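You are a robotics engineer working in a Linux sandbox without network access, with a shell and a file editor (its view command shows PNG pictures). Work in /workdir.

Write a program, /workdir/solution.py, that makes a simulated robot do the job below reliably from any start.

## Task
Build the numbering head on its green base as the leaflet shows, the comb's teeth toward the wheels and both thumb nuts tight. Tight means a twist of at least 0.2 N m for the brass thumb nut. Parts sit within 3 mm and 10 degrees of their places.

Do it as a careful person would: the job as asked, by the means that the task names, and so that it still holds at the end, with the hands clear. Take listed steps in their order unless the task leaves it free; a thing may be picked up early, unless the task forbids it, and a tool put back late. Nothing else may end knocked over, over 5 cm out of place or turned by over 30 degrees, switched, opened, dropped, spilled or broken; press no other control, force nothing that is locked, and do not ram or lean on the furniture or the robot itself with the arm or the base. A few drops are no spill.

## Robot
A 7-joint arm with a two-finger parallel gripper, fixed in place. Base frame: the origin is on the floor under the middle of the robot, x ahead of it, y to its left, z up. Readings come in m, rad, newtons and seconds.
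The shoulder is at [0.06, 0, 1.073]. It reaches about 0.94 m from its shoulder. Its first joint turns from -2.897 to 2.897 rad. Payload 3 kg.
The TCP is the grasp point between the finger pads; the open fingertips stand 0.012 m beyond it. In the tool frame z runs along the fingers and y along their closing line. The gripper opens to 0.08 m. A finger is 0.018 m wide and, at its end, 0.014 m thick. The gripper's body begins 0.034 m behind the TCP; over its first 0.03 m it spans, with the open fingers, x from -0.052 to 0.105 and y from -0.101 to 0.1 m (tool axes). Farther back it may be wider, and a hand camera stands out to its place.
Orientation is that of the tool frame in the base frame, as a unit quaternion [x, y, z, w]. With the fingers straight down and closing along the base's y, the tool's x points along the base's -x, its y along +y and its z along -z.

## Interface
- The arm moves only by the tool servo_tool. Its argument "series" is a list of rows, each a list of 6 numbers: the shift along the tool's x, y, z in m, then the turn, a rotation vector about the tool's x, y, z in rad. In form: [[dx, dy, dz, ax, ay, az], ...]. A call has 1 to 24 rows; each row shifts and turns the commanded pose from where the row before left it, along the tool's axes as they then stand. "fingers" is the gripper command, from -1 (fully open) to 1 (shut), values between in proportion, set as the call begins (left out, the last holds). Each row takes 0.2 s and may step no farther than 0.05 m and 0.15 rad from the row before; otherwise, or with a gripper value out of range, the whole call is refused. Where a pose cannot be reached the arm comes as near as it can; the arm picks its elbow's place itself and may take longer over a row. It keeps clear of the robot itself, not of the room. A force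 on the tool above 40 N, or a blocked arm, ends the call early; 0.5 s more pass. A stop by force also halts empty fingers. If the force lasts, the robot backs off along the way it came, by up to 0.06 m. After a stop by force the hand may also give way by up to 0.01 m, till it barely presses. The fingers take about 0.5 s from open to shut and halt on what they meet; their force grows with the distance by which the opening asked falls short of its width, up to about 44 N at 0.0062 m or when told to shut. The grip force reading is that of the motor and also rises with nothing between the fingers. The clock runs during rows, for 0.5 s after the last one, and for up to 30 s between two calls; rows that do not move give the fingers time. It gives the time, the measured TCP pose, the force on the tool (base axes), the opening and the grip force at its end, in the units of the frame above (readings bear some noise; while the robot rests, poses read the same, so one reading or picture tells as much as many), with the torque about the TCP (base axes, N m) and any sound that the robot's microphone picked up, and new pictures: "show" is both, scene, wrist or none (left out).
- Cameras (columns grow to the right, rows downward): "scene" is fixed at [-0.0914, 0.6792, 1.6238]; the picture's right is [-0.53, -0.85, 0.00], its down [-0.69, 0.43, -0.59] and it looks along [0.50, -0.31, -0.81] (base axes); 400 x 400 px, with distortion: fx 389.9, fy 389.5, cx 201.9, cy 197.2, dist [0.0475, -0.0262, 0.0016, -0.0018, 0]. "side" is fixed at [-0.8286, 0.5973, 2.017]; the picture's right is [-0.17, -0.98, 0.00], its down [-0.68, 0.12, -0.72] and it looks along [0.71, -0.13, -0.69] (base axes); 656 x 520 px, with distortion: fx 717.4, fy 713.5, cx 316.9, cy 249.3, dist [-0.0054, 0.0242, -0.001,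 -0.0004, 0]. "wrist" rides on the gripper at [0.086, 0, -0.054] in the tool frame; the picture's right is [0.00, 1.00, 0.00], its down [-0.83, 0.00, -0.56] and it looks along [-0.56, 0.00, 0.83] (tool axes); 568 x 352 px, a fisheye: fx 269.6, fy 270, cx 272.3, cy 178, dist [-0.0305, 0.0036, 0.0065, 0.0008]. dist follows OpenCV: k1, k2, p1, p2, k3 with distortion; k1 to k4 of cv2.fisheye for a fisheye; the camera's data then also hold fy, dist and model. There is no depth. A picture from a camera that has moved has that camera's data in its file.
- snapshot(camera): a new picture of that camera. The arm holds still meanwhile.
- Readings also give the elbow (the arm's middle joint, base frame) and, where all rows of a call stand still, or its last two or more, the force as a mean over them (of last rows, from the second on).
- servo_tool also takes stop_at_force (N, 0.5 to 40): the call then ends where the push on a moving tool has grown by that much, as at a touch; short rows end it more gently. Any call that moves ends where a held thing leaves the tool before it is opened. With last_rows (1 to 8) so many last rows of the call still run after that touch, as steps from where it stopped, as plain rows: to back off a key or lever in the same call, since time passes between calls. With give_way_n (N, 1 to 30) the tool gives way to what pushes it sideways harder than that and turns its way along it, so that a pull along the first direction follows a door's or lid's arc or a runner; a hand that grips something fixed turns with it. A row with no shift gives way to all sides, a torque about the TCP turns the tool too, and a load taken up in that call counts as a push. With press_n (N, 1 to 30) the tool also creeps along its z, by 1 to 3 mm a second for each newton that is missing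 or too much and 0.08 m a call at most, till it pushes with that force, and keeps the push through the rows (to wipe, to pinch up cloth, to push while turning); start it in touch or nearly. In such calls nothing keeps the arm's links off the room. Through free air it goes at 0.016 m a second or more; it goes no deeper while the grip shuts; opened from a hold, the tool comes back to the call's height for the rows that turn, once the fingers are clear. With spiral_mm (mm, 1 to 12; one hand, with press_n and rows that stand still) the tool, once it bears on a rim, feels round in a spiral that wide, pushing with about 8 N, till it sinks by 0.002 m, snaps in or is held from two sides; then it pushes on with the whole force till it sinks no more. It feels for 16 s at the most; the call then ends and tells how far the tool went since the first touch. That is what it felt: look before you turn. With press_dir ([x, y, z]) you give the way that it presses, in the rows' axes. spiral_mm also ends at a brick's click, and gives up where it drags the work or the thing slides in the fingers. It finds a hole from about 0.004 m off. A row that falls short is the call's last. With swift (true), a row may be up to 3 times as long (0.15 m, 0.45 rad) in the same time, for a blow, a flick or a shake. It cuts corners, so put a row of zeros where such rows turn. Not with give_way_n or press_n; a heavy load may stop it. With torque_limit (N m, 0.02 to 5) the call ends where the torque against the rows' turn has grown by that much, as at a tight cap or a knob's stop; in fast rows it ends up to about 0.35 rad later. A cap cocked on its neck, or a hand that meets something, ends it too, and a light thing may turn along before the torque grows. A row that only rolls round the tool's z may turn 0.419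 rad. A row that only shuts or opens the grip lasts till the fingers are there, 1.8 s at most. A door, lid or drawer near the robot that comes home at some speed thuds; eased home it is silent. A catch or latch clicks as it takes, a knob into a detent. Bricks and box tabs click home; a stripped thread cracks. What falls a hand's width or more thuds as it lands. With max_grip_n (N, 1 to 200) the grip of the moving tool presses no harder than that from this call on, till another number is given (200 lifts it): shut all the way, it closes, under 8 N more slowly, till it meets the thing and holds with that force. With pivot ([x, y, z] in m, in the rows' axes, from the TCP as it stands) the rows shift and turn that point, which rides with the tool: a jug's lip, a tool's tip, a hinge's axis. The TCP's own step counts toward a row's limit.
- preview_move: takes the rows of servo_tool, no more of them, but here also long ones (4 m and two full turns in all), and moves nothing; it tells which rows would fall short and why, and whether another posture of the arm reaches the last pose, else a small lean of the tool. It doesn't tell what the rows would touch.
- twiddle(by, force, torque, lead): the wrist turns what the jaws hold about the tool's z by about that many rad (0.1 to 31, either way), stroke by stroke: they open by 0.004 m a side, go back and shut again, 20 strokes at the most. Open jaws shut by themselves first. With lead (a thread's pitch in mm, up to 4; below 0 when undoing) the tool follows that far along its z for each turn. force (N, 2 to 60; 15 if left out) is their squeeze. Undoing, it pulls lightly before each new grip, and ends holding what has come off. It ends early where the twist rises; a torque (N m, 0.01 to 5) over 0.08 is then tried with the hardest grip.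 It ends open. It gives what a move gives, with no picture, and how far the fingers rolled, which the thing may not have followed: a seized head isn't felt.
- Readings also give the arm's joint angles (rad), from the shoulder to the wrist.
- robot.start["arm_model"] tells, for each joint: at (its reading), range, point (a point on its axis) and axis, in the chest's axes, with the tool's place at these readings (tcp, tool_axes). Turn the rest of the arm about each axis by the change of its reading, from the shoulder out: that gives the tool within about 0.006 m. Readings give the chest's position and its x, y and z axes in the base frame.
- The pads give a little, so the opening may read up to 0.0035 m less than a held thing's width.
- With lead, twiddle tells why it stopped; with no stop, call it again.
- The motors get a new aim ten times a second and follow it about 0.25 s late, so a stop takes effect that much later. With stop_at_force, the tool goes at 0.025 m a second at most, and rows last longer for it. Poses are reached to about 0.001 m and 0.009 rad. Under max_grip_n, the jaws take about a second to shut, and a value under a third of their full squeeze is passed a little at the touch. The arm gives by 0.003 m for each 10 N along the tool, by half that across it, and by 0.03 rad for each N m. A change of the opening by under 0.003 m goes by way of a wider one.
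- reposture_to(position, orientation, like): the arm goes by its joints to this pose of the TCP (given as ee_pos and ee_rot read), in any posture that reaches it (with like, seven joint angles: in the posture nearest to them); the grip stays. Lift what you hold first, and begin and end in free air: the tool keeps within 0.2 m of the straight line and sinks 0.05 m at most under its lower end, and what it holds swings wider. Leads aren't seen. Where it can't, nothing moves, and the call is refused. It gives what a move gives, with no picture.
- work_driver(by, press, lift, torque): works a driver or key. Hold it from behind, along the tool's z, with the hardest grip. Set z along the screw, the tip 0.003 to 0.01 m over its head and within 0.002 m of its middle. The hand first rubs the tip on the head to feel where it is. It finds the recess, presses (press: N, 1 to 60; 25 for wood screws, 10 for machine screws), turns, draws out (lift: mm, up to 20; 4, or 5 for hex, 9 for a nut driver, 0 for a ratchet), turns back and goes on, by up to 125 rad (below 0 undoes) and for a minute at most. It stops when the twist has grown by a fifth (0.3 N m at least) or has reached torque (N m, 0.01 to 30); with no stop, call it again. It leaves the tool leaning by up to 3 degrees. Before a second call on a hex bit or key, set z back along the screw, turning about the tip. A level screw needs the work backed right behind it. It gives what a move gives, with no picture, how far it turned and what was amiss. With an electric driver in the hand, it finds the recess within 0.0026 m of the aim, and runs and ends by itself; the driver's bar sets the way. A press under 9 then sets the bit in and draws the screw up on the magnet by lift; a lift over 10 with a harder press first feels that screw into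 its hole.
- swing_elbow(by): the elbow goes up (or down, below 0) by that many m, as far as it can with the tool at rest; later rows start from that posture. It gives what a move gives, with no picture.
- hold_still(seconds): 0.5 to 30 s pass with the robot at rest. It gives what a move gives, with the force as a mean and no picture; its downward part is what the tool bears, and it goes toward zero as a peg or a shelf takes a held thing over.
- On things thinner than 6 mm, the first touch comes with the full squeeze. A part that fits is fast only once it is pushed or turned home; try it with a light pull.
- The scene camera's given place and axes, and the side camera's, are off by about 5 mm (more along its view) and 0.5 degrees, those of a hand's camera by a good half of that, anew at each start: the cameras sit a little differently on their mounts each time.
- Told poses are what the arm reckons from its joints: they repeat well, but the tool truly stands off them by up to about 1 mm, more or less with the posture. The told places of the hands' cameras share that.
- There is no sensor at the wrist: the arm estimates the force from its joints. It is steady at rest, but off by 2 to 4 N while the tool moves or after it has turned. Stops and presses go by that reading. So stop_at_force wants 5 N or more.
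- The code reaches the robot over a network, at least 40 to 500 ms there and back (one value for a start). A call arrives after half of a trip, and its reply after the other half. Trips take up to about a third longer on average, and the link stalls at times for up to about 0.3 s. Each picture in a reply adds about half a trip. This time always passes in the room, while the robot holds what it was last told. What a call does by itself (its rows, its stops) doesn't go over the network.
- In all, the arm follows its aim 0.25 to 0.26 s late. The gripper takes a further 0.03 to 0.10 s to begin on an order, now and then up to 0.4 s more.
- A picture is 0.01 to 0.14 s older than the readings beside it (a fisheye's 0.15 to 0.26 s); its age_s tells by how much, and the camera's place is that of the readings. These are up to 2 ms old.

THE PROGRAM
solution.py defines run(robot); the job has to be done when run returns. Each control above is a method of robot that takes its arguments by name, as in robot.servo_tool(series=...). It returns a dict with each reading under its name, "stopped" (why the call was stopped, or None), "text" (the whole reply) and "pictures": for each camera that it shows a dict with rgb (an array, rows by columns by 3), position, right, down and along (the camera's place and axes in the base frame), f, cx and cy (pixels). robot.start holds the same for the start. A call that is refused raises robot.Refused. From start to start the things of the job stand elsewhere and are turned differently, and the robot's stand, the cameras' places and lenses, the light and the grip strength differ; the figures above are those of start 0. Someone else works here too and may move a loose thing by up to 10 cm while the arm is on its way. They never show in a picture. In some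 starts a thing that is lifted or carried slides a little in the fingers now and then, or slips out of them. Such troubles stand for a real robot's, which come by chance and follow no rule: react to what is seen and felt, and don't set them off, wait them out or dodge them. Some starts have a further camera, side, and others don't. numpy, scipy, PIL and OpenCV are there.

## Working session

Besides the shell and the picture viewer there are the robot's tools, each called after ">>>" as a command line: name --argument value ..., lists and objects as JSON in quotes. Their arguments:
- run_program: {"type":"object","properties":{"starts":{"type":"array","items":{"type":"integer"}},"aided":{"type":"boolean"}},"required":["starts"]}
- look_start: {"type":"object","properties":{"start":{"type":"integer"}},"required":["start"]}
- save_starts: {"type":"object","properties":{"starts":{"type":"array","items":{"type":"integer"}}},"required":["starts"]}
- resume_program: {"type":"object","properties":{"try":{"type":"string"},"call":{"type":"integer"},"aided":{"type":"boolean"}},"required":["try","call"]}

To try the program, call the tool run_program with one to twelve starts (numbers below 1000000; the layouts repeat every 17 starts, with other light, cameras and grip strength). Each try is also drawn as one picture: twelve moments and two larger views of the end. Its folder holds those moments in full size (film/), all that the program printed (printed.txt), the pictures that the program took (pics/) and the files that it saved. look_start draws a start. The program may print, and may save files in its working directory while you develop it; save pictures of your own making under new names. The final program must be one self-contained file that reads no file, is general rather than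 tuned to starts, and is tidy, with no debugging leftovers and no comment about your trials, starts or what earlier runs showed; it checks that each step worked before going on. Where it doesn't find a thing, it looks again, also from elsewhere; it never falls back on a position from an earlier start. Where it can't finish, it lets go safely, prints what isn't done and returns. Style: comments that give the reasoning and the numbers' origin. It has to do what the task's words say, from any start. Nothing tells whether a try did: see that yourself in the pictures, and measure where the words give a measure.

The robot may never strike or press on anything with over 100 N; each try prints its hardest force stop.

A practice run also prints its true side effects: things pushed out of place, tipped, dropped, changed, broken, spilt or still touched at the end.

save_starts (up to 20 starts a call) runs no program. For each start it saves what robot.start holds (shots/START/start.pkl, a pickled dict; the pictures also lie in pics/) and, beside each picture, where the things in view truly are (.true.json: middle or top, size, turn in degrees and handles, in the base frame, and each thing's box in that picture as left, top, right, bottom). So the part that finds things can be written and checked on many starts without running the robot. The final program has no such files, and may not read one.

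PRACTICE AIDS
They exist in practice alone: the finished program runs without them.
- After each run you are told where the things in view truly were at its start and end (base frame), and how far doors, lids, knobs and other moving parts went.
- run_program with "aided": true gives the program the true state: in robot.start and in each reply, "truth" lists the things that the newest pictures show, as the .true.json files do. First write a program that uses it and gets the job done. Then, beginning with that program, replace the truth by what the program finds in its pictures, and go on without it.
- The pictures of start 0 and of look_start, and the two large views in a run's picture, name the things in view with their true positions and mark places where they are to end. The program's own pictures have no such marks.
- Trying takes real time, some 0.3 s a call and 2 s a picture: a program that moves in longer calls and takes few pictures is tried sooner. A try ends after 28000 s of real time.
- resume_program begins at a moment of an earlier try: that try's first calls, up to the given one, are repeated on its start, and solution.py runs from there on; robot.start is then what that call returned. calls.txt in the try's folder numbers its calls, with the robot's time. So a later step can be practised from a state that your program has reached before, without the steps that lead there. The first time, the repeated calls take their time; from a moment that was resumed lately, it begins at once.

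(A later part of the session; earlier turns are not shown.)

```bash
cd /workdir && cat src/p6* src/p7* src/p8*
```

```text
def top_grid(frame, half_x, half_y, cell):
    """Points that cover a rectangle in a frame's plane, as a picture's rows and columns."""
    x, y = np.meshgrid(np.arange(-half_x, half_x, cell), np.arange(-half_y, half_y, cell))
    return frame.out(np.dstack([x, y, 0 * x]))


def tint(rgb):
    """Redness and yellowness as logs of ratios, which shade doesn't change, and the brightness."""
    logs = np.log(rgb + 8)
    return logs[..., 0] - logs[..., 1], logs[..., 1] - logs[..., 2], rgb.mean(-1)


def has_colour(kind, views, frame):
    tints = [tint(np.median(rgb[seen], 0)) for rgb, seen in (v.colours(frame.out(kind.face)) for v in views)
             if seen.mean() > 0.6]
    return bool(tints) and kind.colour(*np.mean(tints, 0))


def base_match(views, centre, half):
    """The level placement, near a centre, that looks most like a red bar on a green block, and its score."""
    cell = 4 * MM
    grid = top_grid(Frame(centre), half, half, cell)
    yaws, window = np.arange(0, np.pi, 0.13), top_grid(Frame(), 0.12, 0.121, cell)
    scores = np.zeros((len(yaws), *grid.shape[:2]))
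    for view in views:
        rgb, seen = view.colours(grid)
        redness, yellowness, _ = tint(rgb)
        red = np.clip((redness - 0.2) / 0.3, 0, 1) * np.clip((0.45 - yellowness) / 0.2, 0, 1) * seen
        green = np.clip(yellowness - redness, -0.1, 0.5) * (redness < 0.1) * seen
        for score, yaw in zip(scores, yaws):
            x, y, _ = abs(window @ turn_z(yaw) / MM).transpose(2, 0, 1)
            bar, block = (x < 56) & (y < 14), (x < 68) & (y < 44) & (y > 20)
            around = (x < 95) & (y < 75) & ((x > 80) | (y > 60))
            red_bar, green_block = (cv2.filter2D(np.float32(image), -1, inner / inner.sum() - outer / outer.sum())
                                    for image, inner, outer in ((red, bar, block), (green, block, around)))
            score += np.maximum(red_bar, 0) * np.maximum(green_block, 0)
    best = np.unravel_index(scores.argmax(), scores.shape)
    return scores[best], Frame(grid[best[1:]], turn_z(yaws[best[0]]))


def edge_field(views, grid):
    """How clearly and which way edges run in the grid's plane, with their angles doubled.

    Edges that aren't in that plane fall apart from view to view and average out."""
    field, count = 0, 0
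    for view in views:
        colours, seen = view.colours(grid)
        gx, gy = (cv2.Scharr(colours, -1, dx, 1 - dx) / 32 for dx in (1, 0))
        xx, yy, xy = (cv2.GaussianBlur((a * b).sum(2), (0, 0), 0.7) for a, b in ((gx, gx), (gy, gy), (gx, gy)))
        field = field + np.dstack([xx - yy, 2 * xy]) * (seen / (xx + yy + 2 * FAINT ** 2))[..., None]
        count = count + seen
    return np.float32(field / np.maximum(count, min(len(views), 2))[..., None])


def outline_matches(kind, views, area, half_x, half_y, most):
    """The placements in the area's plane where the kind's top face fits the edges best."""
    cell = 1.5 * MM
    grid = top_grid(area, half_x, half_y, cell)
    field = edge_field(views, grid)
    rows = kind.shape.rows
    rows = rows[rows[:, 8] > 0.5]
    n = int(kind.radius / cell) + 2
    scores = []
    for spin in kind.spins():
        x, y = np.round(rows[:, :3] @ turn_z(spin).T / cell + n).astype(int).T[:2]
        angle = 2 * (np.arctan2(rows[:, 4], rows[:, 3]) + spin)
        stencil = np.zeros((2, 2 * n + 1, 2 * n + 1), np.float32)
        np.add.at(stencil, (slice(None), y, x), -np.array([np.cos(angle), np.sin(angle)]) / len(rows))
        scores.append(sum(cv2.filter2D(field[..., i], -1, stencil[i]) for i in (0, 1)))
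    best, spin = np.max(scores, 0), np.array(kind.spins())[np.argmax(scores, 0)]
    peaks = np.argwhere((best > 0.2) & (best == cv2.dilate(best, np.ones((15, 15)))))
    peaks = sorted(map(tuple, peaks), key=lambda at: -best[at])[:most]
    return [Frame(grid[at], area.R @ turn_z(spin[at])) for at in peaks]


def best_fit(kind, views, guesses, shift, rise, tilt=0.0, reaches=(4, 3, 2, 1.5, 1.5)):
    """Fits a part from each guess, within these spreads; gives the best support and its placement."""
    sigma = [shift, shift, rise, tilt, tilt, 0.1 * bool(kind.repeats)]
    return max((fit(kind.shape, views, guess, sigma, reaches) for guess in guesses), key=first)


def teeth_evidence(views, frame):
    """How much the pictures speak for teeth on a comb's +x side: by their edges, and by their being grey."""
    edges, greys = np.concatenate([borne_out(TEETH, view, frame) for view in views]), []
    for view in views:
        points = TEETH.facing(frame.into(view.eye.p))[0] * (1, 0, 1)
        rgb, seen = view.colours(frame.out(points))
        red, yellow, _ = tint(rgb[seen])
        greys.append(np.exp(-0.5 * ((red + yellow) / 0.1) ** 2))
    return (edges.sum() + 0.5 * np.concatenate(greys).sum()) / (len(edges) + 10)


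def teeth_side(views, frame):
    """The comb's frame with x toward its teeth, and by how much that side beats the next likeliest."""
    sides = [frame.spun(quarter * np.pi / 2) for quarter in range(4)]
    (second, _), (best, side) = sorted(((teeth_evidence(views, side), side) for side in sides), key=first)[-2:]
    return side, best - second


def marked_points(views):
    """The places of marks, such as print, that show in two pictures from different sides."""
    sift, marks, points = cv2.SIFT_create(), [], []
    for view in views:
        keys, looks = sift.detectAndCompute(np.uint8(view.rgb.mean(2)), np.uint8(view.depth > 1))
        if len(keys) > 1:
            marks.append((view.eye.p, view.rays([key.pt for key in keys]) @ view.eye.R.T, looks))
    for (p, rays_p, looks_p), (q, rays_q, looks_q) in itertools.combinations(marks, 2):
        for pair, runner_up in cv2.BFMatcher().knnMatch(looks_p, looks_q, k=2):
            s, t = rays_p[pair.queryIdx], rays_q[pair.trainIdx]
            across = np.cross(s, t)
            if pair.distance < 0.8 * runner_up.distance and np.linalg.norm(across) > 0.15:
                far_p, far_q, gap = np.linalg.solve(np.c_[s, -t, unit(across)], q - p)
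                if min(far_p, far_q) > 0.05 and abs(gap) < 2 * MM:
                    points.append(p + far_p * s)
    return np.reshape(points, (-1, 3))


def find_leaflet(views, base):
    """The middle of the leaning leaflet, z out of its face; None if the pictures don't show it."""
    table = base.p[2] - BASE_HEIGHT
    points = marked_points(views)
    away = np.linalg.norm((points - base.p)[:, :2], axis=1)
    points, printed = points[(points[:, 2] > table + 15 * MM) & (away > 0.09) & (away < 0.7)], []
    for a, b, c in np.random.default_rng(0).choice(points, (800, 3)) if len(points) else []:
        normal = unit(np.cross(b - a, c - a))
        on = points[abs((points - a) @ normal) < 3 * MM]
        if 0.2 < abs(normal[2]) < 0.8 and len(on) > len(printed):
            printed = on
    if len(printed) < 25:
        return None
    centre = printed.mean(0)
    normal = np.linalg.svd(printed - centre, full_matrices=False)[2][2]
    normal *= np.sign(normal[2])
    level = unit(np.cross(UP, normal))
    up_slope = np.cross(normal, level)
    foot = Frame(centre + up_slope * (table - centre[2]) / up_slope[2], np.c_[level, up_slope, normal])
    # The print doesn't show how far the sheet goes, so its two side edges are looked for.
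    cell = 3 * MM
    edges = edge_field(views, top_grid(foot.moved(0.09 * up_slope), 0.4, 0.08, cell))[..., 0].mean(0)
    span = round(LEAFLET[0] / cell)
    middles = np.arange(len(edges) - span) * cell - 0.4 + LEAFLET[0] / 2
    left, right = np.percentile(foot.into(printed)[:, 0], (2, 98))
    covers = (middles - left < LEAFLET[0] / 2) & (right - middles < LEAFLET[0] / 2)
    return foot.nudged([middles[np.argmax(edges[:-span] + edges[span:] + covers)], LEAFLET[1] / 2, 0, 0, 0, 0])


def obstacle(points, margin):
    """Points, each with the distance that the hand should keep from it."""
    points = np.reshape(points, (-1, 3))
    return np.c_[points, np.full(len(points), margin * MM)]


class Bench:
    """What is on the table, and where that and the arm's reach let the hand go.

    Each obstacle's margin is about three times the doubt about its place."""

    def __init__(self, arm, base, leaflet):
        self.arm, self.base, self.table = arm, base, base.p[2] - BASE_HEIGHT
        self.loose, self.built, self.raised = [], [], np.zeros((0, 3))
        posts = [(x * POST_PITCH + u, v, z) for x in (-1, 0, 1) for u, v in polygon(4 * MM, 6)
                 for z in np.arange(POST_TIP, 0, -5 * MM)]
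        sheet = top_grid(leaflet, LEAFLET[0] / 2, LEAFLET[1] / 2, 10 * MM).reshape(-1, 3)
        # The stand's back leg mirrors the sheet about its top edge.
        back = heading(bearing(leaflet.R[:, 1]))
        leg = sheet + 2 * np.outer((leaflet.out([0, LEAFLET[1] / 2, 0]) - sheet) @ back, back)
        self.fixed = np.r_[obstacle(base.out(posts), 5), obstacle(top_grid(base, 58 * MM, 16 * MM, 5 * MM), 3),
                           obstacle(top_grid(base.raised(-4 * MM), 76 * MM, 51 * MM, 6 * MM), 3),
                           obstacle(sheet, 20), obstacle(leg[::3], 20)]

    def obstacles(self, near, without=None, reach=0.22):
        found = [self.fixed, obstacle(self.raised, 3)] + [obstacle(part.points, 3) for part in self.built]
        found = np.concatenate(found + [obstacle(part.points, 8) for part in self.loose if part is not without])
        return found[np.linalg.norm(found[:, :2] - near[:2], axis=1) < reach]

    def room(self, pose, boxes, obstacles):
        """The least distance of boxes on the tool from the obstacles and the table, in margins."""
        q = pose.into(obstacles[:, :3])
        gaps = np.maximum(np.maximum(boxes[:, :1] - q, q - boxes[:, 1:]), 0)
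        nearest = np.sqrt(np.einsum("bnk,bnk->bn", gaps, gaps).min(0)) / obstacles[:, 3]
        return nearest.min(initial=(lowest(pose, boxes) - self.table) / (3 * MM))

    def strain(self, pose, yaw=None):
        """How awkward a pose is for the arm; infinite where it is out of reach or the last joint's range."""
        (turned, lean), spare = self.arm.yaw_and_lean(pose), self.arm.spare_reach(pose)
        if spare < 0 or abs(turned) > 2.6 or np.linalg.norm(lean) > 0.95:
            return np.inf
        wanted = -self.arm.mid_yaw if yaw is None else yaw
        return np.linalg.norm(lean) + 0.05 * abs(turned - wanted) + 0.4 * max(0, 1 - spare / (15 * MM))

    def grips(self, part, upright):
        """Each way to take hold of a part, as (cost, pose, opening), from the best on."""
        kind, ways = part.kind, []
        sides = kind.repeats or 24
        for side, pitch in itertools.product(range(sides), [0] if upright else np.arange(-6, 7) * 0.13):
            closing = part.frame.spun(side * 2 * np.pi / sides).R[:, 1]
            if abs(closing[2]) < 0.5:
                across = unit(np.cross(UP, closing))
                R = np.c_[across, closing, np.cross(across, closing)] @ turn([0, pitch, 0])
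                # A shallower grip, or a narrower opening, is less sure but needs less room.
                for less, slack in itertools.product(np.arange(4) * (3 if kind.tall else 1.3), (20, 10)):
                    pose = Frame(part.frame.out([0, 0, less * MM - kind.pinch[0]]) - kind.pinch[1] * R[:, 2], R)
                    cost = self.strain(pose) + less * (0.02 if kind.tall else 0.1) + 0.03 * (20 - slack)
                    ways.append((cost + abs(closing[2]), pose, kind.width + slack * MM))
        others = self.obstacles(part.frame.p, part)
        around = np.r_[others, obstacle(part.points, 3)]
        teeth = obstacle(part.frame.out(TEETH.points if kind is COMB else np.zeros((0, 3))), 3)
        good = []
        for cost, pose, opening in sorted(ways, key=first):
            if cost > min([np.inf] + [way[0] + 0.7 for way in good]) or np.isinf(cost):
                break
            room = min(self.room(pose, hand_boxes(opening), around), self.room(pose, hand_boxes(kind.width), teeth))
            if room > 0.3:
                good.append((cost + 2 * max(0, 1 - room), pose, opening))
        return sorted(good, key=first)

    def release(self, kind, held, goal, yaw=None):
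        """The best pose to let a held part go at its goal, as (cost, pose); None if there is none.

        Where the hand doesn't fit there, it lets go as little higher as it can and the post guides the part."""
        on_post = flat_distance(goal.p, self.base.p) < 2 * POST_PITCH
        turns = {COMB: 1, PLATE: 2}.get(kind, 24) if on_post else 24
        poses = [goal.spun(i * 2 * np.pi / turns) @ held.inverse() for i in range(turns)]
        poses = sorted(((self.strain(pose, yaw), pose) for pose in poses), key=first)
        boxes = np.r_[hand_boxes(kind.width - 2 * MM), hand_boxes(kind.width + RELEASE)]
        around, best = self.obstacles(goal.p), (np.inf, None)
        for drop in np.arange(0, 62 if on_post and kind is not NUT else 1, 2):
            for strain, pose in poses:
                cost = strain + 0.02 * drop
                if cost < best[0]:
                    room = self.room(pose.raised(drop * MM), boxes, around)
                    if room > 0.25:
                        best = min(best, (cost + 2 * max(0, 1 - room), pose.raised(drop * MM)), key=first)
        return best if best[1] else None

    def plan(self, part, goal):
        """The best grip that also lets the part be put at its goal, as (pose, opening); None if there is none."""
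        # A nut is turned by the wrist, so it has to be held along the tool's axis.
        upright = part.kind is NUT and goal.p[2] > self.base.p[2]
        plans = []
        for cost, pose, opening in self.grips(part, upright)[:40]:
            release = self.release(part.kind, pose.inverse() @ part.frame, goal)
            if release:
                plans.append((cost + release[0], pose, opening))
            if len(plans) == (12 if part.kind.flat_sides else 2):
                break
        return min(plans, key=first)[1:] if plans else None

    def path(self, start, goal, boxes):
        """Poses up, across and down to a goal, with the crossing as low as leaves 15 mm of room to spare."""
        around = self.obstacles((start.p + goal.p) / 2, reach=0.25 + flat_distance(start.p, goal.p) / 2)
        # The crossing is always above the tallest loose part, as someone may have moved that.
        for level in self.table + np.arange(90, 330, 15) * MM:
            a, b = (pose.raised(max(0, level - lowest(pose, boxes))) for pose in (start, goal))
            across = self.arm.between(a, b)
            if all(self.room(pose.raised(-15 * MM), boxes, around) >= 1 for pose in [a] + across):
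                break
        return ([a] if a.p[2] > start.p[2] else []) + across + ([goal] if b.p[2] > goal.p[2] else [])


def lowest(pose, boxes):
    """The height of the lowest corner of boxes on the tool."""
    return pose.p[2] + (boxes * pose.R[2]).min(1).sum(1).min()


def locate_base(robot, arm):
    """Finds the base, and gives its rough frame and the hand's picture of it."""
    views = [View(picture) for name, picture in robot.start["pictures"].items() if name != "wrist"]
    start = bearing(arm.pose.p - arm.shoulder)
    for attempt in range(6):
        # The fixed cameras give the way to it; a bench's usual height will do to aim the hand's camera.
        score, base = base_match(views, at_height(arm.shoulder, 0.77), 0.95)
        if attempt and score < 0.05:
            base = Frame(at_height(arm.shoulder, 0.77) + 0.55 * heading(start + 0.7 * (attempt // 2) * (-1) ** attempt))
        R = tool_axes(bearing(base.p - arm.shoulder), 0.3)
        arm.go(*arm.between(arm.aim, arm.aimed_at(base.p, 0.48, R)), still=2)
        views.append(arm.look())
        score, base = base_match(views[-1:], base.p, 0.4)
        LOG('base', score, base.p)  #DEV
        if score > 0.05:
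            return base, views[-1]
        views.insert(0, View(robot.snapshot(camera="scene")["pictures"]["scene"]))
    raise Trouble("the green base is nowhere to be seen")


def facing_outward(arm, base):
    """The yaw across the base's row of posts that points away from the robot."""
    across = base.R[:, 1]
    return bearing(across * np.sign(across @ (base.p - arm.shoulder)))


def calibrate(arm, views, base):
    """Fits the base's place and the camera's mount together, from pictures with the hand turned differently."""
    def seen_as(x, i):
        return (views[i].tool.moved(x[12 + 3 * i:15 + 3 * i]) @ arm.mount.nudged(x[6:12])).inverse() @ base.nudged(x)

    # Spreads of the base's pose, of the mount's, and of the arm's own error at each picture.
    sigma = [0.01, 0.01, 0.005, 0, 0, 0.05] + [4 * MM] * 3 + [0.007] * 3 + [ARM_ERROR] * 3 * len(views)
    x = solve(BASE, views, seen_as, sigma, (18, 10, 5, 4, 3, 2, 1.5, 1.5))
    arm.mount = arm.mount.nudged(x[6:12])
    for i, view in enumerate(views):
        view.eye = view.tool.moved(x[12 + 3 * i:15 + 3 * i]) @ arm.mount
    return base.nudged(x)


def raised_things(views, base):
    """Points on top of the wooden trays, which are 12 mm high and the only wide, warm-coloured things."""
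    grid = top_grid(base.raised(12 * MM - BASE_HEIGHT), 0.55, 0.4, 6 * MM)
    warm, count = 0, 0
    for view in views:
        rgb, seen = view.colours(grid)
        red, yellow, _ = tint(rgb)
        warm, count = warm + seen * (red + yellow > 0.3), count + seen
    blobs = cv2.findContours(np.uint8(warm > 0.7 * count), cv2.RETR_EXTERNAL, cv2.CHAIN_APPROX_SIMPLE)[0]
    wood = np.zeros(grid.shape[:2], np.uint8)
    cv2.drawContours(wood, [blob for blob in blobs if cv2.contourArea(blob) > 40], -1, 1, cv2.FILLED)
    return grid[wood > 0]


def find_parts(kind, views, bench):
    """The parts of a kind that wait on the table, from the surest on."""
    found = []
    for guess in outline_matches(kind, views, bench.base.raised(kind.rests - BASE_HEIGHT), 0.55, 0.4, 14):
        score, frame = best_fit(kind, views, [guess], 2 * MM, MM, reaches=(3, 2, 1.5))
        on_base = (abs(bench.base.into(frame.p)[:2]) < (0.075, 0.05)).all()
        if score > 0.28 and not on_base and has_colour(kind, views, frame):
            found.append((score, Part(kind, teeth_side(views, frame)[0] if kind is COMB else frame, views)))
    LOG('  found', kind.name, np.array(sorted(-s for s, _ in found)))  #DEV
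    return [part for _, part in sorted(found, key=first, reverse=True)]


def arm_error(view, bench, others):
    """How far the base seems to be from its known place, as seen from the arm's present posture."""
    for part in bench.built + others:
        view.hide_behind(part.points)
    score, frame = fit(BASE, [view], bench.base, [2 * ARM_ERROR, 2 * ARM_ERROR, ARM_ERROR, 0, 0, 0], (4, 3, 2, 1.5))
    LOG('  base sup %.2f' % score, bench.base.into(frame.p) * 1e3)  #DEV
    return frame.p - bench.base.p if score > 0.35 else np.zeros(3)


def fit_in_hand(kind, held, view):
    """Where a part is in the fingers: they centre it, but it may have slid or turned between the pads."""
    def placed(x, start):
        return Frame(x[:3], turn([x[3], x[4], 0])) @ start.spun(x[5])

    def tried(start):
        eye = view.eye.inverse() @ view.tool
        x = solve(kind.shape, [view], lambda x, i: eye @ placed(x, start), sigma, (8, 4, 3, 2, 1.5, 1.5))
        return support(kind.shape, [view], [view.tool @ placed(x, start)]), placed(x, start)

    sigma = [2 * MM, 0.5 * MM, 2 * MM, 0.005, 0.04, 0.1 if kind is RATCHET else 0.01 * bool(kind.repeats)]
    best = tried(held)
    if best[0] < 0.4:
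        slides = itertools.product((0, -5 * MM, 5 * MM), (0, 5 * MM), (0, -0.15, 0.15, -0.35, 0.35))
        best = max([tried(placed([x, 0, z, 0, pitch, 0], held)) for x, z, pitch in slides], key=first)
    return best
```

```bash
cd /workdir && cat src/p9*
```

```text
class Job:
    """Builds the numbering head, one part after the other, and checks each."""

    def __init__(self, robot):
        self.robot, self.arm = robot, Arm(robot)
        self.bench = None
        self.load = None        # the part in the fingers, with its frame in the tool's
        self.steps = list(STEPS)
        self.views, self.surveys = [], 0

    # Moving

    def travel(self, goal, opening=None):
        """Goes to a pose clear of all that is known, and comes to rest there."""
        boxes = hand_boxes(self.arm.opening)
        options = {}
        if opening:
            boxes, options = np.r_[boxes, hand_boxes(opening)], {"fingers": fingers_for(opening)}
        if self.load:
            boxes = np.r_[boxes, [[self.load.points.min(0), self.load.points.max(0)]]]
        for _ in range(2):
            start = self.arm.aim
            path = self.bench.path(start, goal, boxes) if self.bench else self.arm.between(start, goal)
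            arrived = self.arm.go(*path, still=2, **options)
            self.check_load()
            if arrived:
                return
        raise Trouble("the arm didn't get to its goal")

    def rise(self, height):
        self.arm.go(self.arm.aim.raised(height), step=0.015, still=2)

    def check_load(self):
        if self.load and self.arm.opening < self.load.kind.width - 8 * MM:
            self.load = None
            raise Trouble("it slipped out of the fingers")

    def look_at(self, point, distance, yaw, pitch):
        self.travel(self.arm.aimed_at(point, distance, tool_axes(yaw, pitch)), None if self.load else 0.08)
        return self.arm.look()

    # Getting to know the table

    def overview(self, base):
        """Three pictures from along the table; each time from other places, in case a thing was hidden."""
        out = facing_outward(self.arm, base)
        ahead, twist, pitch = ((0, 0, 0.35), (0.07, 0.5, 0.2), (-0.05, -0.5, 0.2))[self.surveys % 3]
        self.surveys += 1
        table = Frame(base.p - BASE_HEIGHT * UP, turn_z(out))
        return [self.look_at(table.out([ahead, y, 0]), 0.36, out + twist * np.sign(y), pitch) for y in (-0.22, 0.03, 0.28)]

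    def study_table(self):
        """Finds the base and the leaflet, and calibrates the hand's camera on the base."""
        arm = self.arm
        base, high = locate_base(self.robot, arm)
        wide, close = [high] + self.overview(base), []
        # Its height shows only now, from pictures that are far apart.
        _, base = max((base_match(wide, base.p + rise * UP, 0.16) for rise in np.arange(-8, 9) * 0.01), key=first)
        _, base = fit(BASE, wide, base, [0.01, 0.01, 0.01, 0, 0, 0.1], (12, 8, 4, 3, 2))
        out = facing_outward(arm, base)
        for turned, pitch, distance in ((-1.4, 0, 0.19), (0, 0.45, 0.24), (0, -0.25, 0.21), (1.4, 0, 0.19), (2.4, 0.1, 0.2)):
            close.append(self.look_at(base.p + 0.03 * UP, distance, out + turned, pitch))
        base = calibrate(arm, wide + close, base)
        LOG('calibrated', base.p * 1e3, arm.mount.p * 1e3, np.array([support(BASE, [v], [base]) for v in wide + close]))  #DEV
        if support(BASE, close, [base] * len(close)) < 0.4:
            raise Trouble("the base doesn't look as it should")
        base = max((base, base.spun(np.pi)), key=lambda frame: support(SIDE_POSTS, close, [frame] * len(close)))
        leaflet = find_leaflet(wide + close, base)
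        while leaflet is None and self.surveys < 3:
            wide += self.overview(base)
            leaflet = find_leaflet(wide + close, base)
        if leaflet is None:
            raise Trouble("the leaflet, which the hand has to keep clear of, wasn't found")
        LOG('leaflet', base.into(leaflet.p), leaflet.R[:, 2])  #DEV
        self.bench = Bench(arm, base, leaflet)
        self.take_stock(wide[1:4])

    def take_stock(self, views):
        """Notes where the parts that are still needed lie."""
        bench, self.views = self.bench, views
        bench.raised = raised_things(views, bench.base)
        needed = [kind for kind, _ in self.steps]
        if self.load:
            needed.remove(self.load.kind)
        known, bench.loose = bench.loose, []
        for kind in dict.fromkeys(needed):
            found = find_parts(kind, views, bench)
            found += [old for old in known if old.kind is kind and all(flat_distance(old.middle, new.middle) > 0.02 for new in found)]
            bench.loose += found[:needed.count(kind)]
        STOCK(bench)  #DEV

    # Fetching a part

    def candidates(self, kind):
        """The known parts of a kind, nearest to the robot first; looks around where none is known."""
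        for attempt in range(4):
            parts = [part for part in self.bench.loose if part.kind is kind]
            if parts:
                return sorted(parts, key=lambda part: flat_distance(part.middle, self.arm.shoulder))
            if attempt < 3:
                self.take_stock(self.overview(self.bench.base))
        raise Trouble("it is nowhere to be seen")

    def fetch(self, kind, goal):
        """Takes a part so that it can go to its goal, by way of a free spot where no single grip does that."""
        for _ in range(3):
            parts = self.candidates(kind)
            for part in parts:
                if self.pick(part, goal):
                    return
            spot = self.free_spot(kind)
            if not any(self.pick(part, spot) for part in parts):
                break
            self.set_down(spot)
        raise Trouble("no grip on it is within reach and clear of other things")

    def pick(self, part, goal):
        """Looks at a part closely, grips and lifts it. False if there is no way to, from where it lies."""
        arm, kind = self.arm, part.kind
        for _ in range(3):
            plan = self.bench.plan(part, goal)
            if plan is None:
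                return False
            pose, opening = plan
            self.travel(pose.raised(part.points[:, 2].max() + 18 * MM - lowest(pose, hand_boxes(opening))), opening)
            before = part.frame
            self.look_closely(part)
            change = before.inverse() @ part.frame
            if np.linalg.norm(change.p) < 4 * MM and np.linalg.norm(rotvec(change.R)) < 0.2:
                break
        else:
            raise Trouble("it doesn't stay where it was seen")
        pose = part.frame @ before.inverse() @ pose
        LOG(' pick', kind.name, 'yaw %.2f lean %.2f spare %.0f' % (arm.yaw_and_lean(pose)[0], np.linalg.norm(arm.yaw_and_lean(pose)[1]), arm.spare_reach(pose) * 1e3), 'open', opening)  #DEV
        self.bench.loose.remove(part)
        if not arm.go(Frame(at_height(pose.p, arm.aim.p[2] - 5 * MM), pose.R), pose, step=0.005, stop_at_force=9):
            raise Trouble("the fingers met something on the way down")
        arm.grip(0)
        if not kind.width - 6 * MM < arm.opening < kind.width + 3 * MM:
            raise Trouble("the fingers didn't close on it")
        held = arm.pose.inverse() @ part.frame
        self.load = Part(kind, held.moved([0, -held.out([0, 0, -kind.pinch[0]])[1], 0]), part.views)
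        self.load.lay = part.frame
        if kind is PLATE:
            self.bench.fixed = np.r_[self.bench.fixed, obstacle(part.points - kind.height * UP, 3)]
        arm.go(arm.aim.raised(15 * MM), step=0.008)
        self.check_load()
        return True

    def look_closely(self, part):
        """Corrects a part's place from a near picture; forgets the part if it is no longer there."""
        view = self.arm.look()
        score, frame = best_fit(part.kind, [view], [part.frame], 4 * MM, 0.7 * MM, reaches=(10, 5, 3, 2, 1.5))
        LOG(' hover', part.kind.name, 'sup %.2f' % score, (frame.p - part.frame.p) * 1e3, ERR(part.kind, frame))  #DEV
        NOTE('hover', part.kind.name, frame, self.arm.mount)  #DEV
        if score < 0.3:
            self.bench.loose.remove(part)
            self.take_stock(self.overview(self.bench.base))
            raise Trouble("it is no longer where it was")
        part.frame, part.views = frame, part.views + [view]
        if part.kind is COMB:
            part.frame, margin = teeth_side(part.views, frame)
            LOG('  teeth margin %.2f' % margin)  #DEV

    def free_spot(self, kind):
        """A place on the bare table, well within reach and as far from everything as can be."""
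        bench = self.bench
        grid = top_grid(Frame(at_height(bench.base.p, bench.table)), 0.3, 0.3, 0.01)
        samples = [view.colours(grid) for view in self.views]
        bare = np.any([seen for _, seen in samples], 0)
        for rgb, seen in samples:
            shade = np.dstack(tint(rgb)[:2])
            bare &= ~seen | (np.linalg.norm(shade - np.median(shade[seen], 0), axis=2) < 0.15)
        spots = grid[cv2.erode(np.uint8(bare), np.ones((9, 9))) > 0]
        spots = [spot for spot in spots if 0.38 < flat_distance(spot, self.arm.shoulder) < 0.7]
        if not spots:
            raise Trouble("there is no free spot on the table")
        things = bench.obstacles(bench.base.p, reach=0.6)[::3]
        # Things over 40 mm high get in the way of the hand's body, and so count from 70 mm farther.
        extra = 0.07 * (things[:, 2] > bench.table + 0.04)
        spot = max(spots, key=lambda p: min((np.linalg.norm(things[:, :2] - p[:2], axis=1) - extra).min(), 0.07)
                   - 0.05 * flat_distance(p, bench.base.p))
        return Frame(spot + kind.height * UP)

    # Putting it down

    def bring(self, goal, top, yaw=None):
        """Takes the load to just over a height above its goal, looks how it is held now, and gives the release."""
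        arm, load = self.arm, self.load
        for _ in range(3):
            release = self.bench.release(load.kind, load.frame, goal, yaw)
            if release is None:
                return None
            pose = release[1]
            self.travel(pose.raised(top + 14 * MM - pose.out(load.points)[:, 2].min()))
            view = arm.look()
            score, held = fit_in_hand(load.kind, load.frame, view)
            change = load.frame.inverse() @ held
            LOG(' hand sup %.2f' % score, (held.p - load.frame.p) * 1e3, np.degrees(rotvec(held.R @ load.frame.R.T)), ERR(load.kind, arm.pose @ held), 'op', arm.opening)  #DEV
            NOTE('hand', load.kind.name, arm.pose @ held, arm.mount, arm.pose @ load.frame)  #DEV
            if score < 0.2:
                raise Trouble("it can't be made out in the fingers")
            pose, load.frame = pose @ load.frame @ held.inverse(), held
            if np.linalg.norm(change.p) < 2.5 * MM and np.hypot(*rotvec(change.R)[:2]) < 0.06:
                return pose.moved(arm_error(view, self.bench, [Part(load.kind, arm.pose @ held)]))
        raise Trouble("it keeps sliding in the fingers")

    def lower(self, pose, top, force=8):
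        """Lines the load up just over a height, and lowers it to a pose till it meets something."""
        over = pose.raised(top + 5 * MM - pose.out(self.load.points)[:, 2].min())
        self.arm.go(over, step=0.01, still=1)
        arrived = self.arm.go(pose, step=0.005, stop_at_force=force)
        self.check_load()
        return arrived

    def let_go(self):
        """Opens the fingers and lifts them over the posts' tips."""
        arm, kind = self.arm, self.load.kind
        arm.grip(kind.width + RELEASE)
        self.load = None
        self.rise(max(self.bench.base.p[2] + POST_TIP + 20 * MM - lowest(arm.aim, hand_boxes(arm.opening)), 30 * MM))

    def set_down(self, spot):
        """Stands the load on the table, to take a new grip on it."""
        load, table = self.load, self.bench.table
        pose = self.bring(spot, table + 10 * MM)
        if pose is None:
            raise Trouble("it can't be set down as it is held")
        self.lower(pose.raised(-MM), table, force=6)
        frame = self.arm.pose @ load.frame
        self.let_go()
        self.bench.loose.append(Part(load.kind, Frame(at_height(frame.p, spot.p[2]), turn_z(bearing(frame.R[:, 0])))))

    def thread(self, goal):
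        """Slips the load over its post, as far as the hand can follow it."""
        arm, load, tip = self.arm, self.load, self.bench.base.p[2] + POST_TIP
        kind = load.kind
        for nudge in NUDGES:
            pose = self.bring(goal, tip, 2.2 if kind is NUT else None)
            if pose is None:
                self.set_down(self.free_spot(kind))
                raise Trouble("it needs a new grip")
            pose = pose.moved(nudge)
            if kind is NUT:
                if self.start_nut(pose, goal):
                    return
                continue
            arrived = self.lower(pose, tip)
            depth = tip - arm.pose.out(load.points)[:, 2].min()
            LOG(' thread', arrived, 'depth %.1f' % (depth * 1e3), 'drop %.0f' % (((pose @ load.frame).p - goal.p)[2] * 1e3), 'F', arm.now["wrist_force"], 'yaw %.2f' % arm.yaw_and_lean(pose)[0])  #DEV
            if kind is COMB and not arrived and 5 * MM < depth < 20 * MM:
                arrived = self.feel_in(pose)
                depth = tip - arm.pose.out(load.points)[:, 2].min()
            if arrived or depth > (24 if kind.tall else 9) * MM:
                return
            self.rise(max(depth, 0) + 12 * MM)
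        raise Trouble("it doesn't go over its post")

    def feel_in(self, pose):
        """Feels for the square post's shoulder with the comb, which has only 0.4 mm of play on it."""
        arm = self.arm
        for nudge in NUDGES[1:]:
            arm.go(Frame(at_height(pose.p, arm.pose.p[2] + 2 * MM) + 0.5 * nudge, pose.R), step=0.005)
            start = arm.pose.p[2]
            arrived = arm.go(pose.moved(0.5 * nudge), step=0.004, stop_at_force=8)
            self.check_load()
            LOG('  feel', nudge * 1e3, arrived, (start - arm.pose.p[2]) * 1e3)  #DEV
            if arrived or start - arm.pose.p[2] > 12 * MM:
                return arrived
        return False

    # The thumb nuts

    def start_nut(self, pose, goal):
        """Sets a nut on its stud and gives it most of a turn; a light pull tells if the thread has caught."""
        arm, tip = self.arm, self.bench.base.p[2] + POST_TIP
        touched = not self.lower(pose, tip, force=6)
        LOG(' nut touch', touched, 'depth %.1f' % ((tip - arm.pose.out(self.load.points)[:, 2].min()) * 1e3), arm.now["wrist_force"])  #DEV
        axis, z0 = Frame(at_height((pose @ self.load.frame).p, 0)), arm.pose.p[2]
        start = Frame(at_height(pose.p, z0), pose.R)
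        turning = [axis.spun(-angle) @ axis.inverse() @ start for angle in np.arange(0.14, 4.3, 0.14)]
        arm.go(*turning, press_n=5)
        arm.take_over(arm.now)
        self.check_load()
        low = arm.pose
        caught = not arm.go(low.raised(5 * MM), step=0.002, stop_at_force=6)
        LOG('  turned, sank %.1f' % ((z0 - low.p[2]) * 1e3), 'caught', caught, 'rose %.1f' % ((arm.pose.p[2] - low.p[2]) * 1e3), arm.now["wrist_force"], arm.now["stopped"])  #DEV
        self.check_load()
        if caught:
            arm.go(low)
        else:
            self.rise(12 * MM)
        return caught

    def tighten(self, goal):
        """Runs a started nut down till it sits on the plate and takes the twist."""
        arm = self.arm
        frame = arm.pose @ self.load.frame
        arm.grip(NUT.width + RELEASE)
        self.load = None
        for _ in range(8):
            over = max(frame.p[2] - goal.p[2], 0)
            arm.go(Frame(goal.p + (over + NUT.pinch[1] - NUT.pinch[0] + MM) * UP, tool_axes(bearing(-arm.aim.R[:, 0]))), step=0.005, still=1)
            reply = self.robot.twiddle(by=31, force=15, torque=TWIST, lead=1.0)
            arm.take_over(reply)
            arm.grip(NUT.width + RELEASE)
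            self.rise(22 * MM)
            guesses = [goal.raised(height) for height in np.arange(0, 9, 2) * MM]
            score, frame = best_fit(NUT, [arm.look()], guesses, 0.4 * MM, 2 * MM)
            LOG(' twiddle', reply["stopped"], reply.get("fingers rolled"), reply.get("sound"), 'sup %.2f' % score, (frame.p - goal.p) * 1e3, ERR(NUT, frame))  #DEV
            NOTE('nut', NUT.name, frame, arm.mount)  #DEV
            if score < 0.3:
                raise Trouble("it came off its stud")
            if reply["stopped"] and "torque asked" in reply["stopped"] and frame.p[2] - goal.p[2] < 3 * MM:
                return
            if QUICK: return  #DEV
        raise Trouble("it doesn't come tight")

    # The whole job

    def is_seated(self, kind, goal):
        view = self.arm.look()
        guesses = [goal.spun(spin) for spin in kind.spins()] if kind is RATCHET else [goal]
        score, frame = best_fit(kind, [view], guesses, 0.5 * MM, 1.5 * MM, reaches=(3, 2, 1.5, 1.5))
        LOG(' seat sup %.2f' % score, (frame.p - goal.p) * 1e3, ERR(kind, frame), 't', self.arm.now["t"])  #DEV
        NOTE('seat', kind.name, frame, self.arm.mount)  #DEV
        return score > 0.25 and np.linalg.norm(frame.p - goal.p) < 2.5 * MM

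    def install(self, kind, goal):
        for _ in range(6):
            try:
                if not self.load:
                    self.fetch(kind, goal)
                self.thread(goal)
                if kind is NUT:
                    return self.tighten(goal)
                self.let_go()
                if self.is_seated(kind, goal):
                    return
                raise Trouble("it isn't on its seat")
            except Trouble as trouble:
                print(f"{kind.name}: {trouble}")
                LOG('TROUBLE', kind.name, trouble, 'call', len(REC.log) - 1, self.arm.now.get('sound'))  #DEV
                if not self.load:
                    self.arm.grip(max(self.arm.opening, kind.width + RELEASE))
                self.rise(30 * MM)
                if not self.load:
                    self.take_stock(self.overview(self.bench.base))
        raise Trouble(f"gave up on the {kind.name}")

    def build(self):
        self.study_table()
        while self.steps:
            kind, place = self.steps[0]
            goal = self.bench.base @ place
            LOG('STEP', 17 - len(self.steps), kind.name, 'call', len(REC.log) - 1)  #DEV
            SAVE(self)  #DEV
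            self.install(kind, goal)
            self.bench.built.append(Part(kind, goal))
            self.steps.pop(0)


def run(robot):
    job = Job(robot)
    try:
        job.build()
        print("The numbering head is built and both thumb nuts are tight.")
    except Trouble as trouble:
        print(f"Stopped: {trouble}. Not fitted: {', '.join(kind.name for kind, _ in job.steps)}.")
    job.rise(0.08)
```

```bash
cd /workdir && cat dev/rec.py dev/resume.py dev/t6.py lab.py e5.py; ls runs
```

```text
import pickle as _pickle, time as _time
np.set_printoptions(linewidth=200, suppress=True, precision=2)
QUICK = False
class _Rec:
    def __init__(s, robot):
        s._r = robot; s.start = robot.start; s.Refused = robot.Refused; s.log = [('start', {}, robot.start)]; s.notes=[]
        s.truth = robot.start.get('truth')
    def __getattr__(s, name):
        f = getattr(s._r, name)
        def call(**k):
            r = f(**k); s.log.append((name, k, r))
            if r.get('truth'): s.truth = r['truth']
            if r.get('sound'): LOG('   sound', r['sound'], 'call', len(s.log)-1)
            return r
        return call
def NOTE(*a): REC.notes.append((len(REC.log)-1,)+tuple((x.p,x.R) if isinstance(x,Frame) else x for x in a))
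def LOG(*a):
    with open('dev.txt','a') as f: print(*a,file=f)
_KN={'ratchet':RATCHET,'steel':STEEL,'letter':BRASS,'sleeve':SLEEVE,'comb':COMB,'plate':PLATE,'nut':NUT}
def ERR(kind,frame):
    T=[t for t in REC.truth or [] if any(n in t['name'] and k is kind for n,k in _KN.items())]
    if not T: return ''
    c=frame.out([0.006*(kind is COMB),0,-kind.height/2]); t=min(T,key=lambda t:np.linalg.norm(c-t['centre']))
    return 'err %s tilt %s'%(((c-t['centre'])*1e3).round(1),t['tilt'])+(' dyaw %.0f'%np.degrees(wrap(bearing(frame.R[:,0])-np.radians(t['yaw']))) if kind.flat_sides else '')
def STOCK(bench): LOG('stock',[(p.kind.name[-5:],*(p.middle*1e3).round().astype(int).tolist()) for p in bench.loose])
def SAVE(job):
    F=lambda f:(f.p,f.R); b=job.bench
    REC.notes.append((len(REC.log)-1,'state',dict(mount=F(job.arm.mount),base=F(b.base),fixed=b.fixed,raised=b.raised,steps=len(job.steps),loose=[(p.kind.name,F(p.frame)) for p in b.loose])))
_run = run
def run(robot):
    global REC
    REC = _Rec(robot)
    try: _run(REC)
    except Exception as e:
        import traceback; LOG(traceback.format_exc()); print('CRASH', repr(e))
    finally:
        LOG('END t',[r['t'] for _,_,r in REC.log if 't' in r][-1],'cpu %.0f'%_time.process_time())
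        _pickle.dump((REC.log, REC.notes), open('log.pkl', 'wb'))


def restore(robot, run, call):
    """A Job as it stood at the start of the step that holds this call of an earlier try."""
    log, notes = _pickle.load(open(f'/workdir/runs/{run}/log.pkl', 'rb'))
    s = [n for n in notes if n[1] == 'state' and n[0] <= call][-1][2]
    live, robot.start = robot.start, log[0][2]
    job = Job(robot)
    robot.log[0] = log[0]
    arm = job.arm
    arm.mount = Frame(*s['mount'])
    arm.take_over(live if 'ee_pos' in live else [r for _, _, r in log[:call + 1] if 'ee_pos' in r][-1])
    b = job.bench = Bench.__new__(Bench)
    b.arm, b.base, b.fixed, b.raised = arm, Frame(*s['base']), s['fixed'], s['raised']
    b.table = b.base.p[2] - BASE_HEIGHT
    kinds = {k.name: k for k, _ in STEPS}
    idx = [i for i, c in enumerate(log) if c[0] == 'snapshot'][1:4]
    job.views = [View(log[i][2]['pictures']['wrist']).ride(Frame(log[i-1][2]['ee_pos'], Rotation.from_quat(log[i-1][2]['ee_rot']).as_matrix()), arm.mount, 0.08) for i in idx]
    b.loose = [Part(kinds[n], Frame(*f), job.views) for n, f in s['loose']]
    job.steps = STEPS[16 - s['steps']:]
    b.built = [Part(k, b.base @ p) for k, p in STEPS[:16 - s['steps']]]
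    return job


def run(robot):
    job = restore(robot, '011_start3', 234)
    arm, B = job.arm, job.bench.base
    goal = B @ STEPS[14][1]
    def nut():
        r = robot.snapshot(camera='wrist')
        t = min((t for t in r['truth'] if 'nut' in t['name']), key=lambda t: flat_distance(t['centre'], goal.p))
        return t['yaw'], [(t['yaw'], t['centre']) for t in r['truth'] if 'top plate' in t['name']]
    def roll(n, d):
        out = []
        for i in range(n):
            r = robot.servo_tool(series=[[0, 0, 0, 0, 0, d]] + [STILL] * 2); arm.take_over(r)
            out.append((r['torque'][2], r['opening'] * 1e3, -wrap(bearing(arm.pose.R[:, 0]) - y0), np.hypot(*r['wrist_force'][:2]), B.into(arm.pose.p)[2] * 1e3))
        return np.array(out).T
    arm.go(*arm.between(arm.aim, Frame(goal.p + 2 * MM * UP, tool_axes(bearing(goal.p - arm.shoulder) + 2.0))), still=1)
    y0 = bearing(arm.pose.R[:, 0])
    LOG('free', roll(10, 0.04)[0], nut())
    for n, d in ((3, 0.04), (3, 0.04), (16, 0.04), (3, 0.04), (2, 0.1), (16, 0.04), (-8, -0.04)):
        before = arm.now['torque'][2]
        arm.grip(0); y0 = bearing(arm.pose.R[:, 0]); g = arm.now['grip_force'], arm.now['torque'][2]
        out = roll(abs(n), d); arm.grip(NUT.width + RELEASE)
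        LOG('stroke', n, d, 'before', before, 'grip', g, 'after', arm.now['torque'][2], nut()); LOG(out)
"""Offline helpers: load the source pieces and recorded tries."""
import pickle,glob,json,sys,time
for f in sorted(glob.glob('/workdir/src/p*.py')): exec(compile(open(f).read(),f,'exec'))
def load(run):
    return pickle.load(open(f'/workdir/runs/{run}/log.pkl','rb'))
def pose_of(r): return Frame(r['ee_pos'],Rotation.from_quat(r['ee_rot']).as_matrix())
def view_at(log,i,mount=None):
    j=i
    while 'ee_pos' not in log[j][2]: j-=1
    v=View(log[i][2]['pictures']['wrist'])
    if mount is None: mount=pose_of(log[0][2]).inverse()@View(log[0][2]['pictures']['wrist']).eye
    v.mount=mount; v.opening=log[j][2]['opening']; v.ride(pose_of(log[j][2]),mount,v.opening)
    return v
def sheet(ims,name='a',cols=2):
    ims=[np.ascontiguousarray(np.clip(i,0,255).astype(np.uint8)) for i in ims]
    while len(ims)%cols: ims.append(ims[0]*0)
    cv2.imwrite(f'/workdir/view/{name}.png',np.vstack([np.hstack(ims[k:k+cols]) for k in range(0,len(ims),cols)])[...,::-1])
def label(im,t):
    im=np.ascontiguousarray(np.clip(im,0,255).astype(np.uint8)); cv2.putText(im,str(t),(5,18),0,0.55,(255,255,0),1); return im
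R9=[f'009_start{s}' for s in (1,2,3,6,7,8,11,12,15,19,25,27)]

def overlay(view,shape,frame,zoom=4,half=None,text=''):
    pts,px,n=draw(shape,view,view.eye.inverse()@frame)
    c=px.mean(0) if len(px) else view.centre
    half=half or 50
    M=np.float32([[zoom,0,(half-c[0])*zoom],[0,zoom,(half-c[1])*zoom]])
    im=cv2.warpAffine(view.rgb,M,(int(2*half*zoom),)*2,flags=cv2.INTER_CUBIC)
    im=label(255*(np.clip(im,0,255)/255)**0.75,text)
    for p in px: cv2.circle(im,tuple(np.round((p*zoom+M[:,2])*8).astype(int).tolist()),8,(0,255,0),-1,cv2.LINE_AA,3)
    return im
np.set_printoptions(linewidth=200,suppress=True,precision=2)
LOG=NOTE=STOCK=SAVE=lambda *a:None
ERR=lambda *a:''
def calls(log,a,b,B=None):
    for i in range(a,min(b,len(log))):
        n,k,r=log[i]
        if 'ee_pos' not in r: print(i,n); continue
        p=np.array(r['ee_pos']); p=B.into(p) if B else p
        print(i,n[:5],len(k.get('series',[])),{x:(round(y,2) if isinstance(y,float) else y) for x,y in k.items() if x!='series'},'t',r['t'],(p*1e3).round(1),'F',r['wrist_force'],'T',r['torque'],'op',r['opening'],(r['stopped'] or '')[:38],r.get('sound') or '')
def state(notes,call=10**9):
    s=[n for n in notes if n[1]=='state' and n[0]<=call][-1][2]
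    return Frame(*s['base']),Frame(*s['mount']),s
exec(open('/workdir/c3.py').read().split("if __name__")[0])
LOG=lambda *a:None
class Rb: pass
for r in R9[int(sys.argv[1])::int(sys.argv[2])]:
    log,notes=load(r); M=Frame(*cal[r][2:]); B=Frame(*cal[r][:2]); views=[view_at(log,n[0],M) for n in notes]
    rb=Rb(); rb.start=log[0][2]; job=Job(rb); arm=job.arm; arm.mount=M
    t0=time.time(); fx=[View(p) for n,p in rb.start['pictures'].items() if n!='wrist']
    s,b=base_match(fx,at_height(arm.shoulder,0.77),0.95); t1=time.time()
    s2,b2=max((base_match(fx+views[:1], b.p + rise * UP, 0.2) for rise in np.arange(-0.08, 0.09, 0.02)), key=first)
    print(r,'base %.3f %.3f %.3f'%(s,s2,base_match(views[:1],b2.p,0.13)[0]),(b.p-B.p)*1e3,(b2.p-B.p)*1e3,'%.1fs %.1fs'%(t1-t0,time.time()-t1))
    L=find_leaflet(views[:4]+views[6:],B); job.bench=bench=Bench(arm,B,L); STOCK=lambda b:None
    t0=time.time(); job.take_stock(views[1:4]); T=all_truth(log)
    bad=[p.kind.name for p in bench.loose if not any(kind_of(t) is p.kind and np.linalg.norm(true_frame(t).p-p.frame.p)<0.004 for t in T)]
    print('   stock',len(bench.loose),bad,'%.1fs'%(time.time()-t0),'spot',B.into(job.free_spot(NUT).p)); line='  '; t0=time.time()
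    for kind,place in STEPS:
        goal=B@place; parts=job.candidates(kind); pl=None
        for part in parts:
            pl=bench.plan(part,goal)
            if pl: break
        tag=''
        if not pl: goal2=job.free_spot(kind); part=parts[0]; pl=bench.plan(part,goal2); tag='*'
        if pl:
            pose,op=pl; held=pose.inverse()@part.frame; rel=bench.release(kind,held,goal2 if tag else goal)[1]
            room=bench.room(pose,hand_boxes(op),bench.obstacles(pose.p,part))
            line+=' %s%s l%.1f r%.1f d%.0f;'%(kind.name[-4:],tag,np.linalg.norm(arm.yaw_and_lean(pose)[1]),room,((rel@held).p-(goal2 if tag else goal).p)[2]*1e3)
        else: line+=' %s NONE;'%kind.name
        bench.loose.remove(part); bench.built.append(Part(kind,goal))
    print(line,'%.1fs'%(time.time()-t0))
002_start11
003_start0
006_start0
007_start0
008_start0
009_start1
009_start11
009_start12
009_start15
009_start19
009_start2
009_start25
009_start27
009_start3
009_start6
009_start7
009_start8
010_start1
010_start15
010_start27
010_start3
011_start3
012_start3
013_start3
014_start3
```

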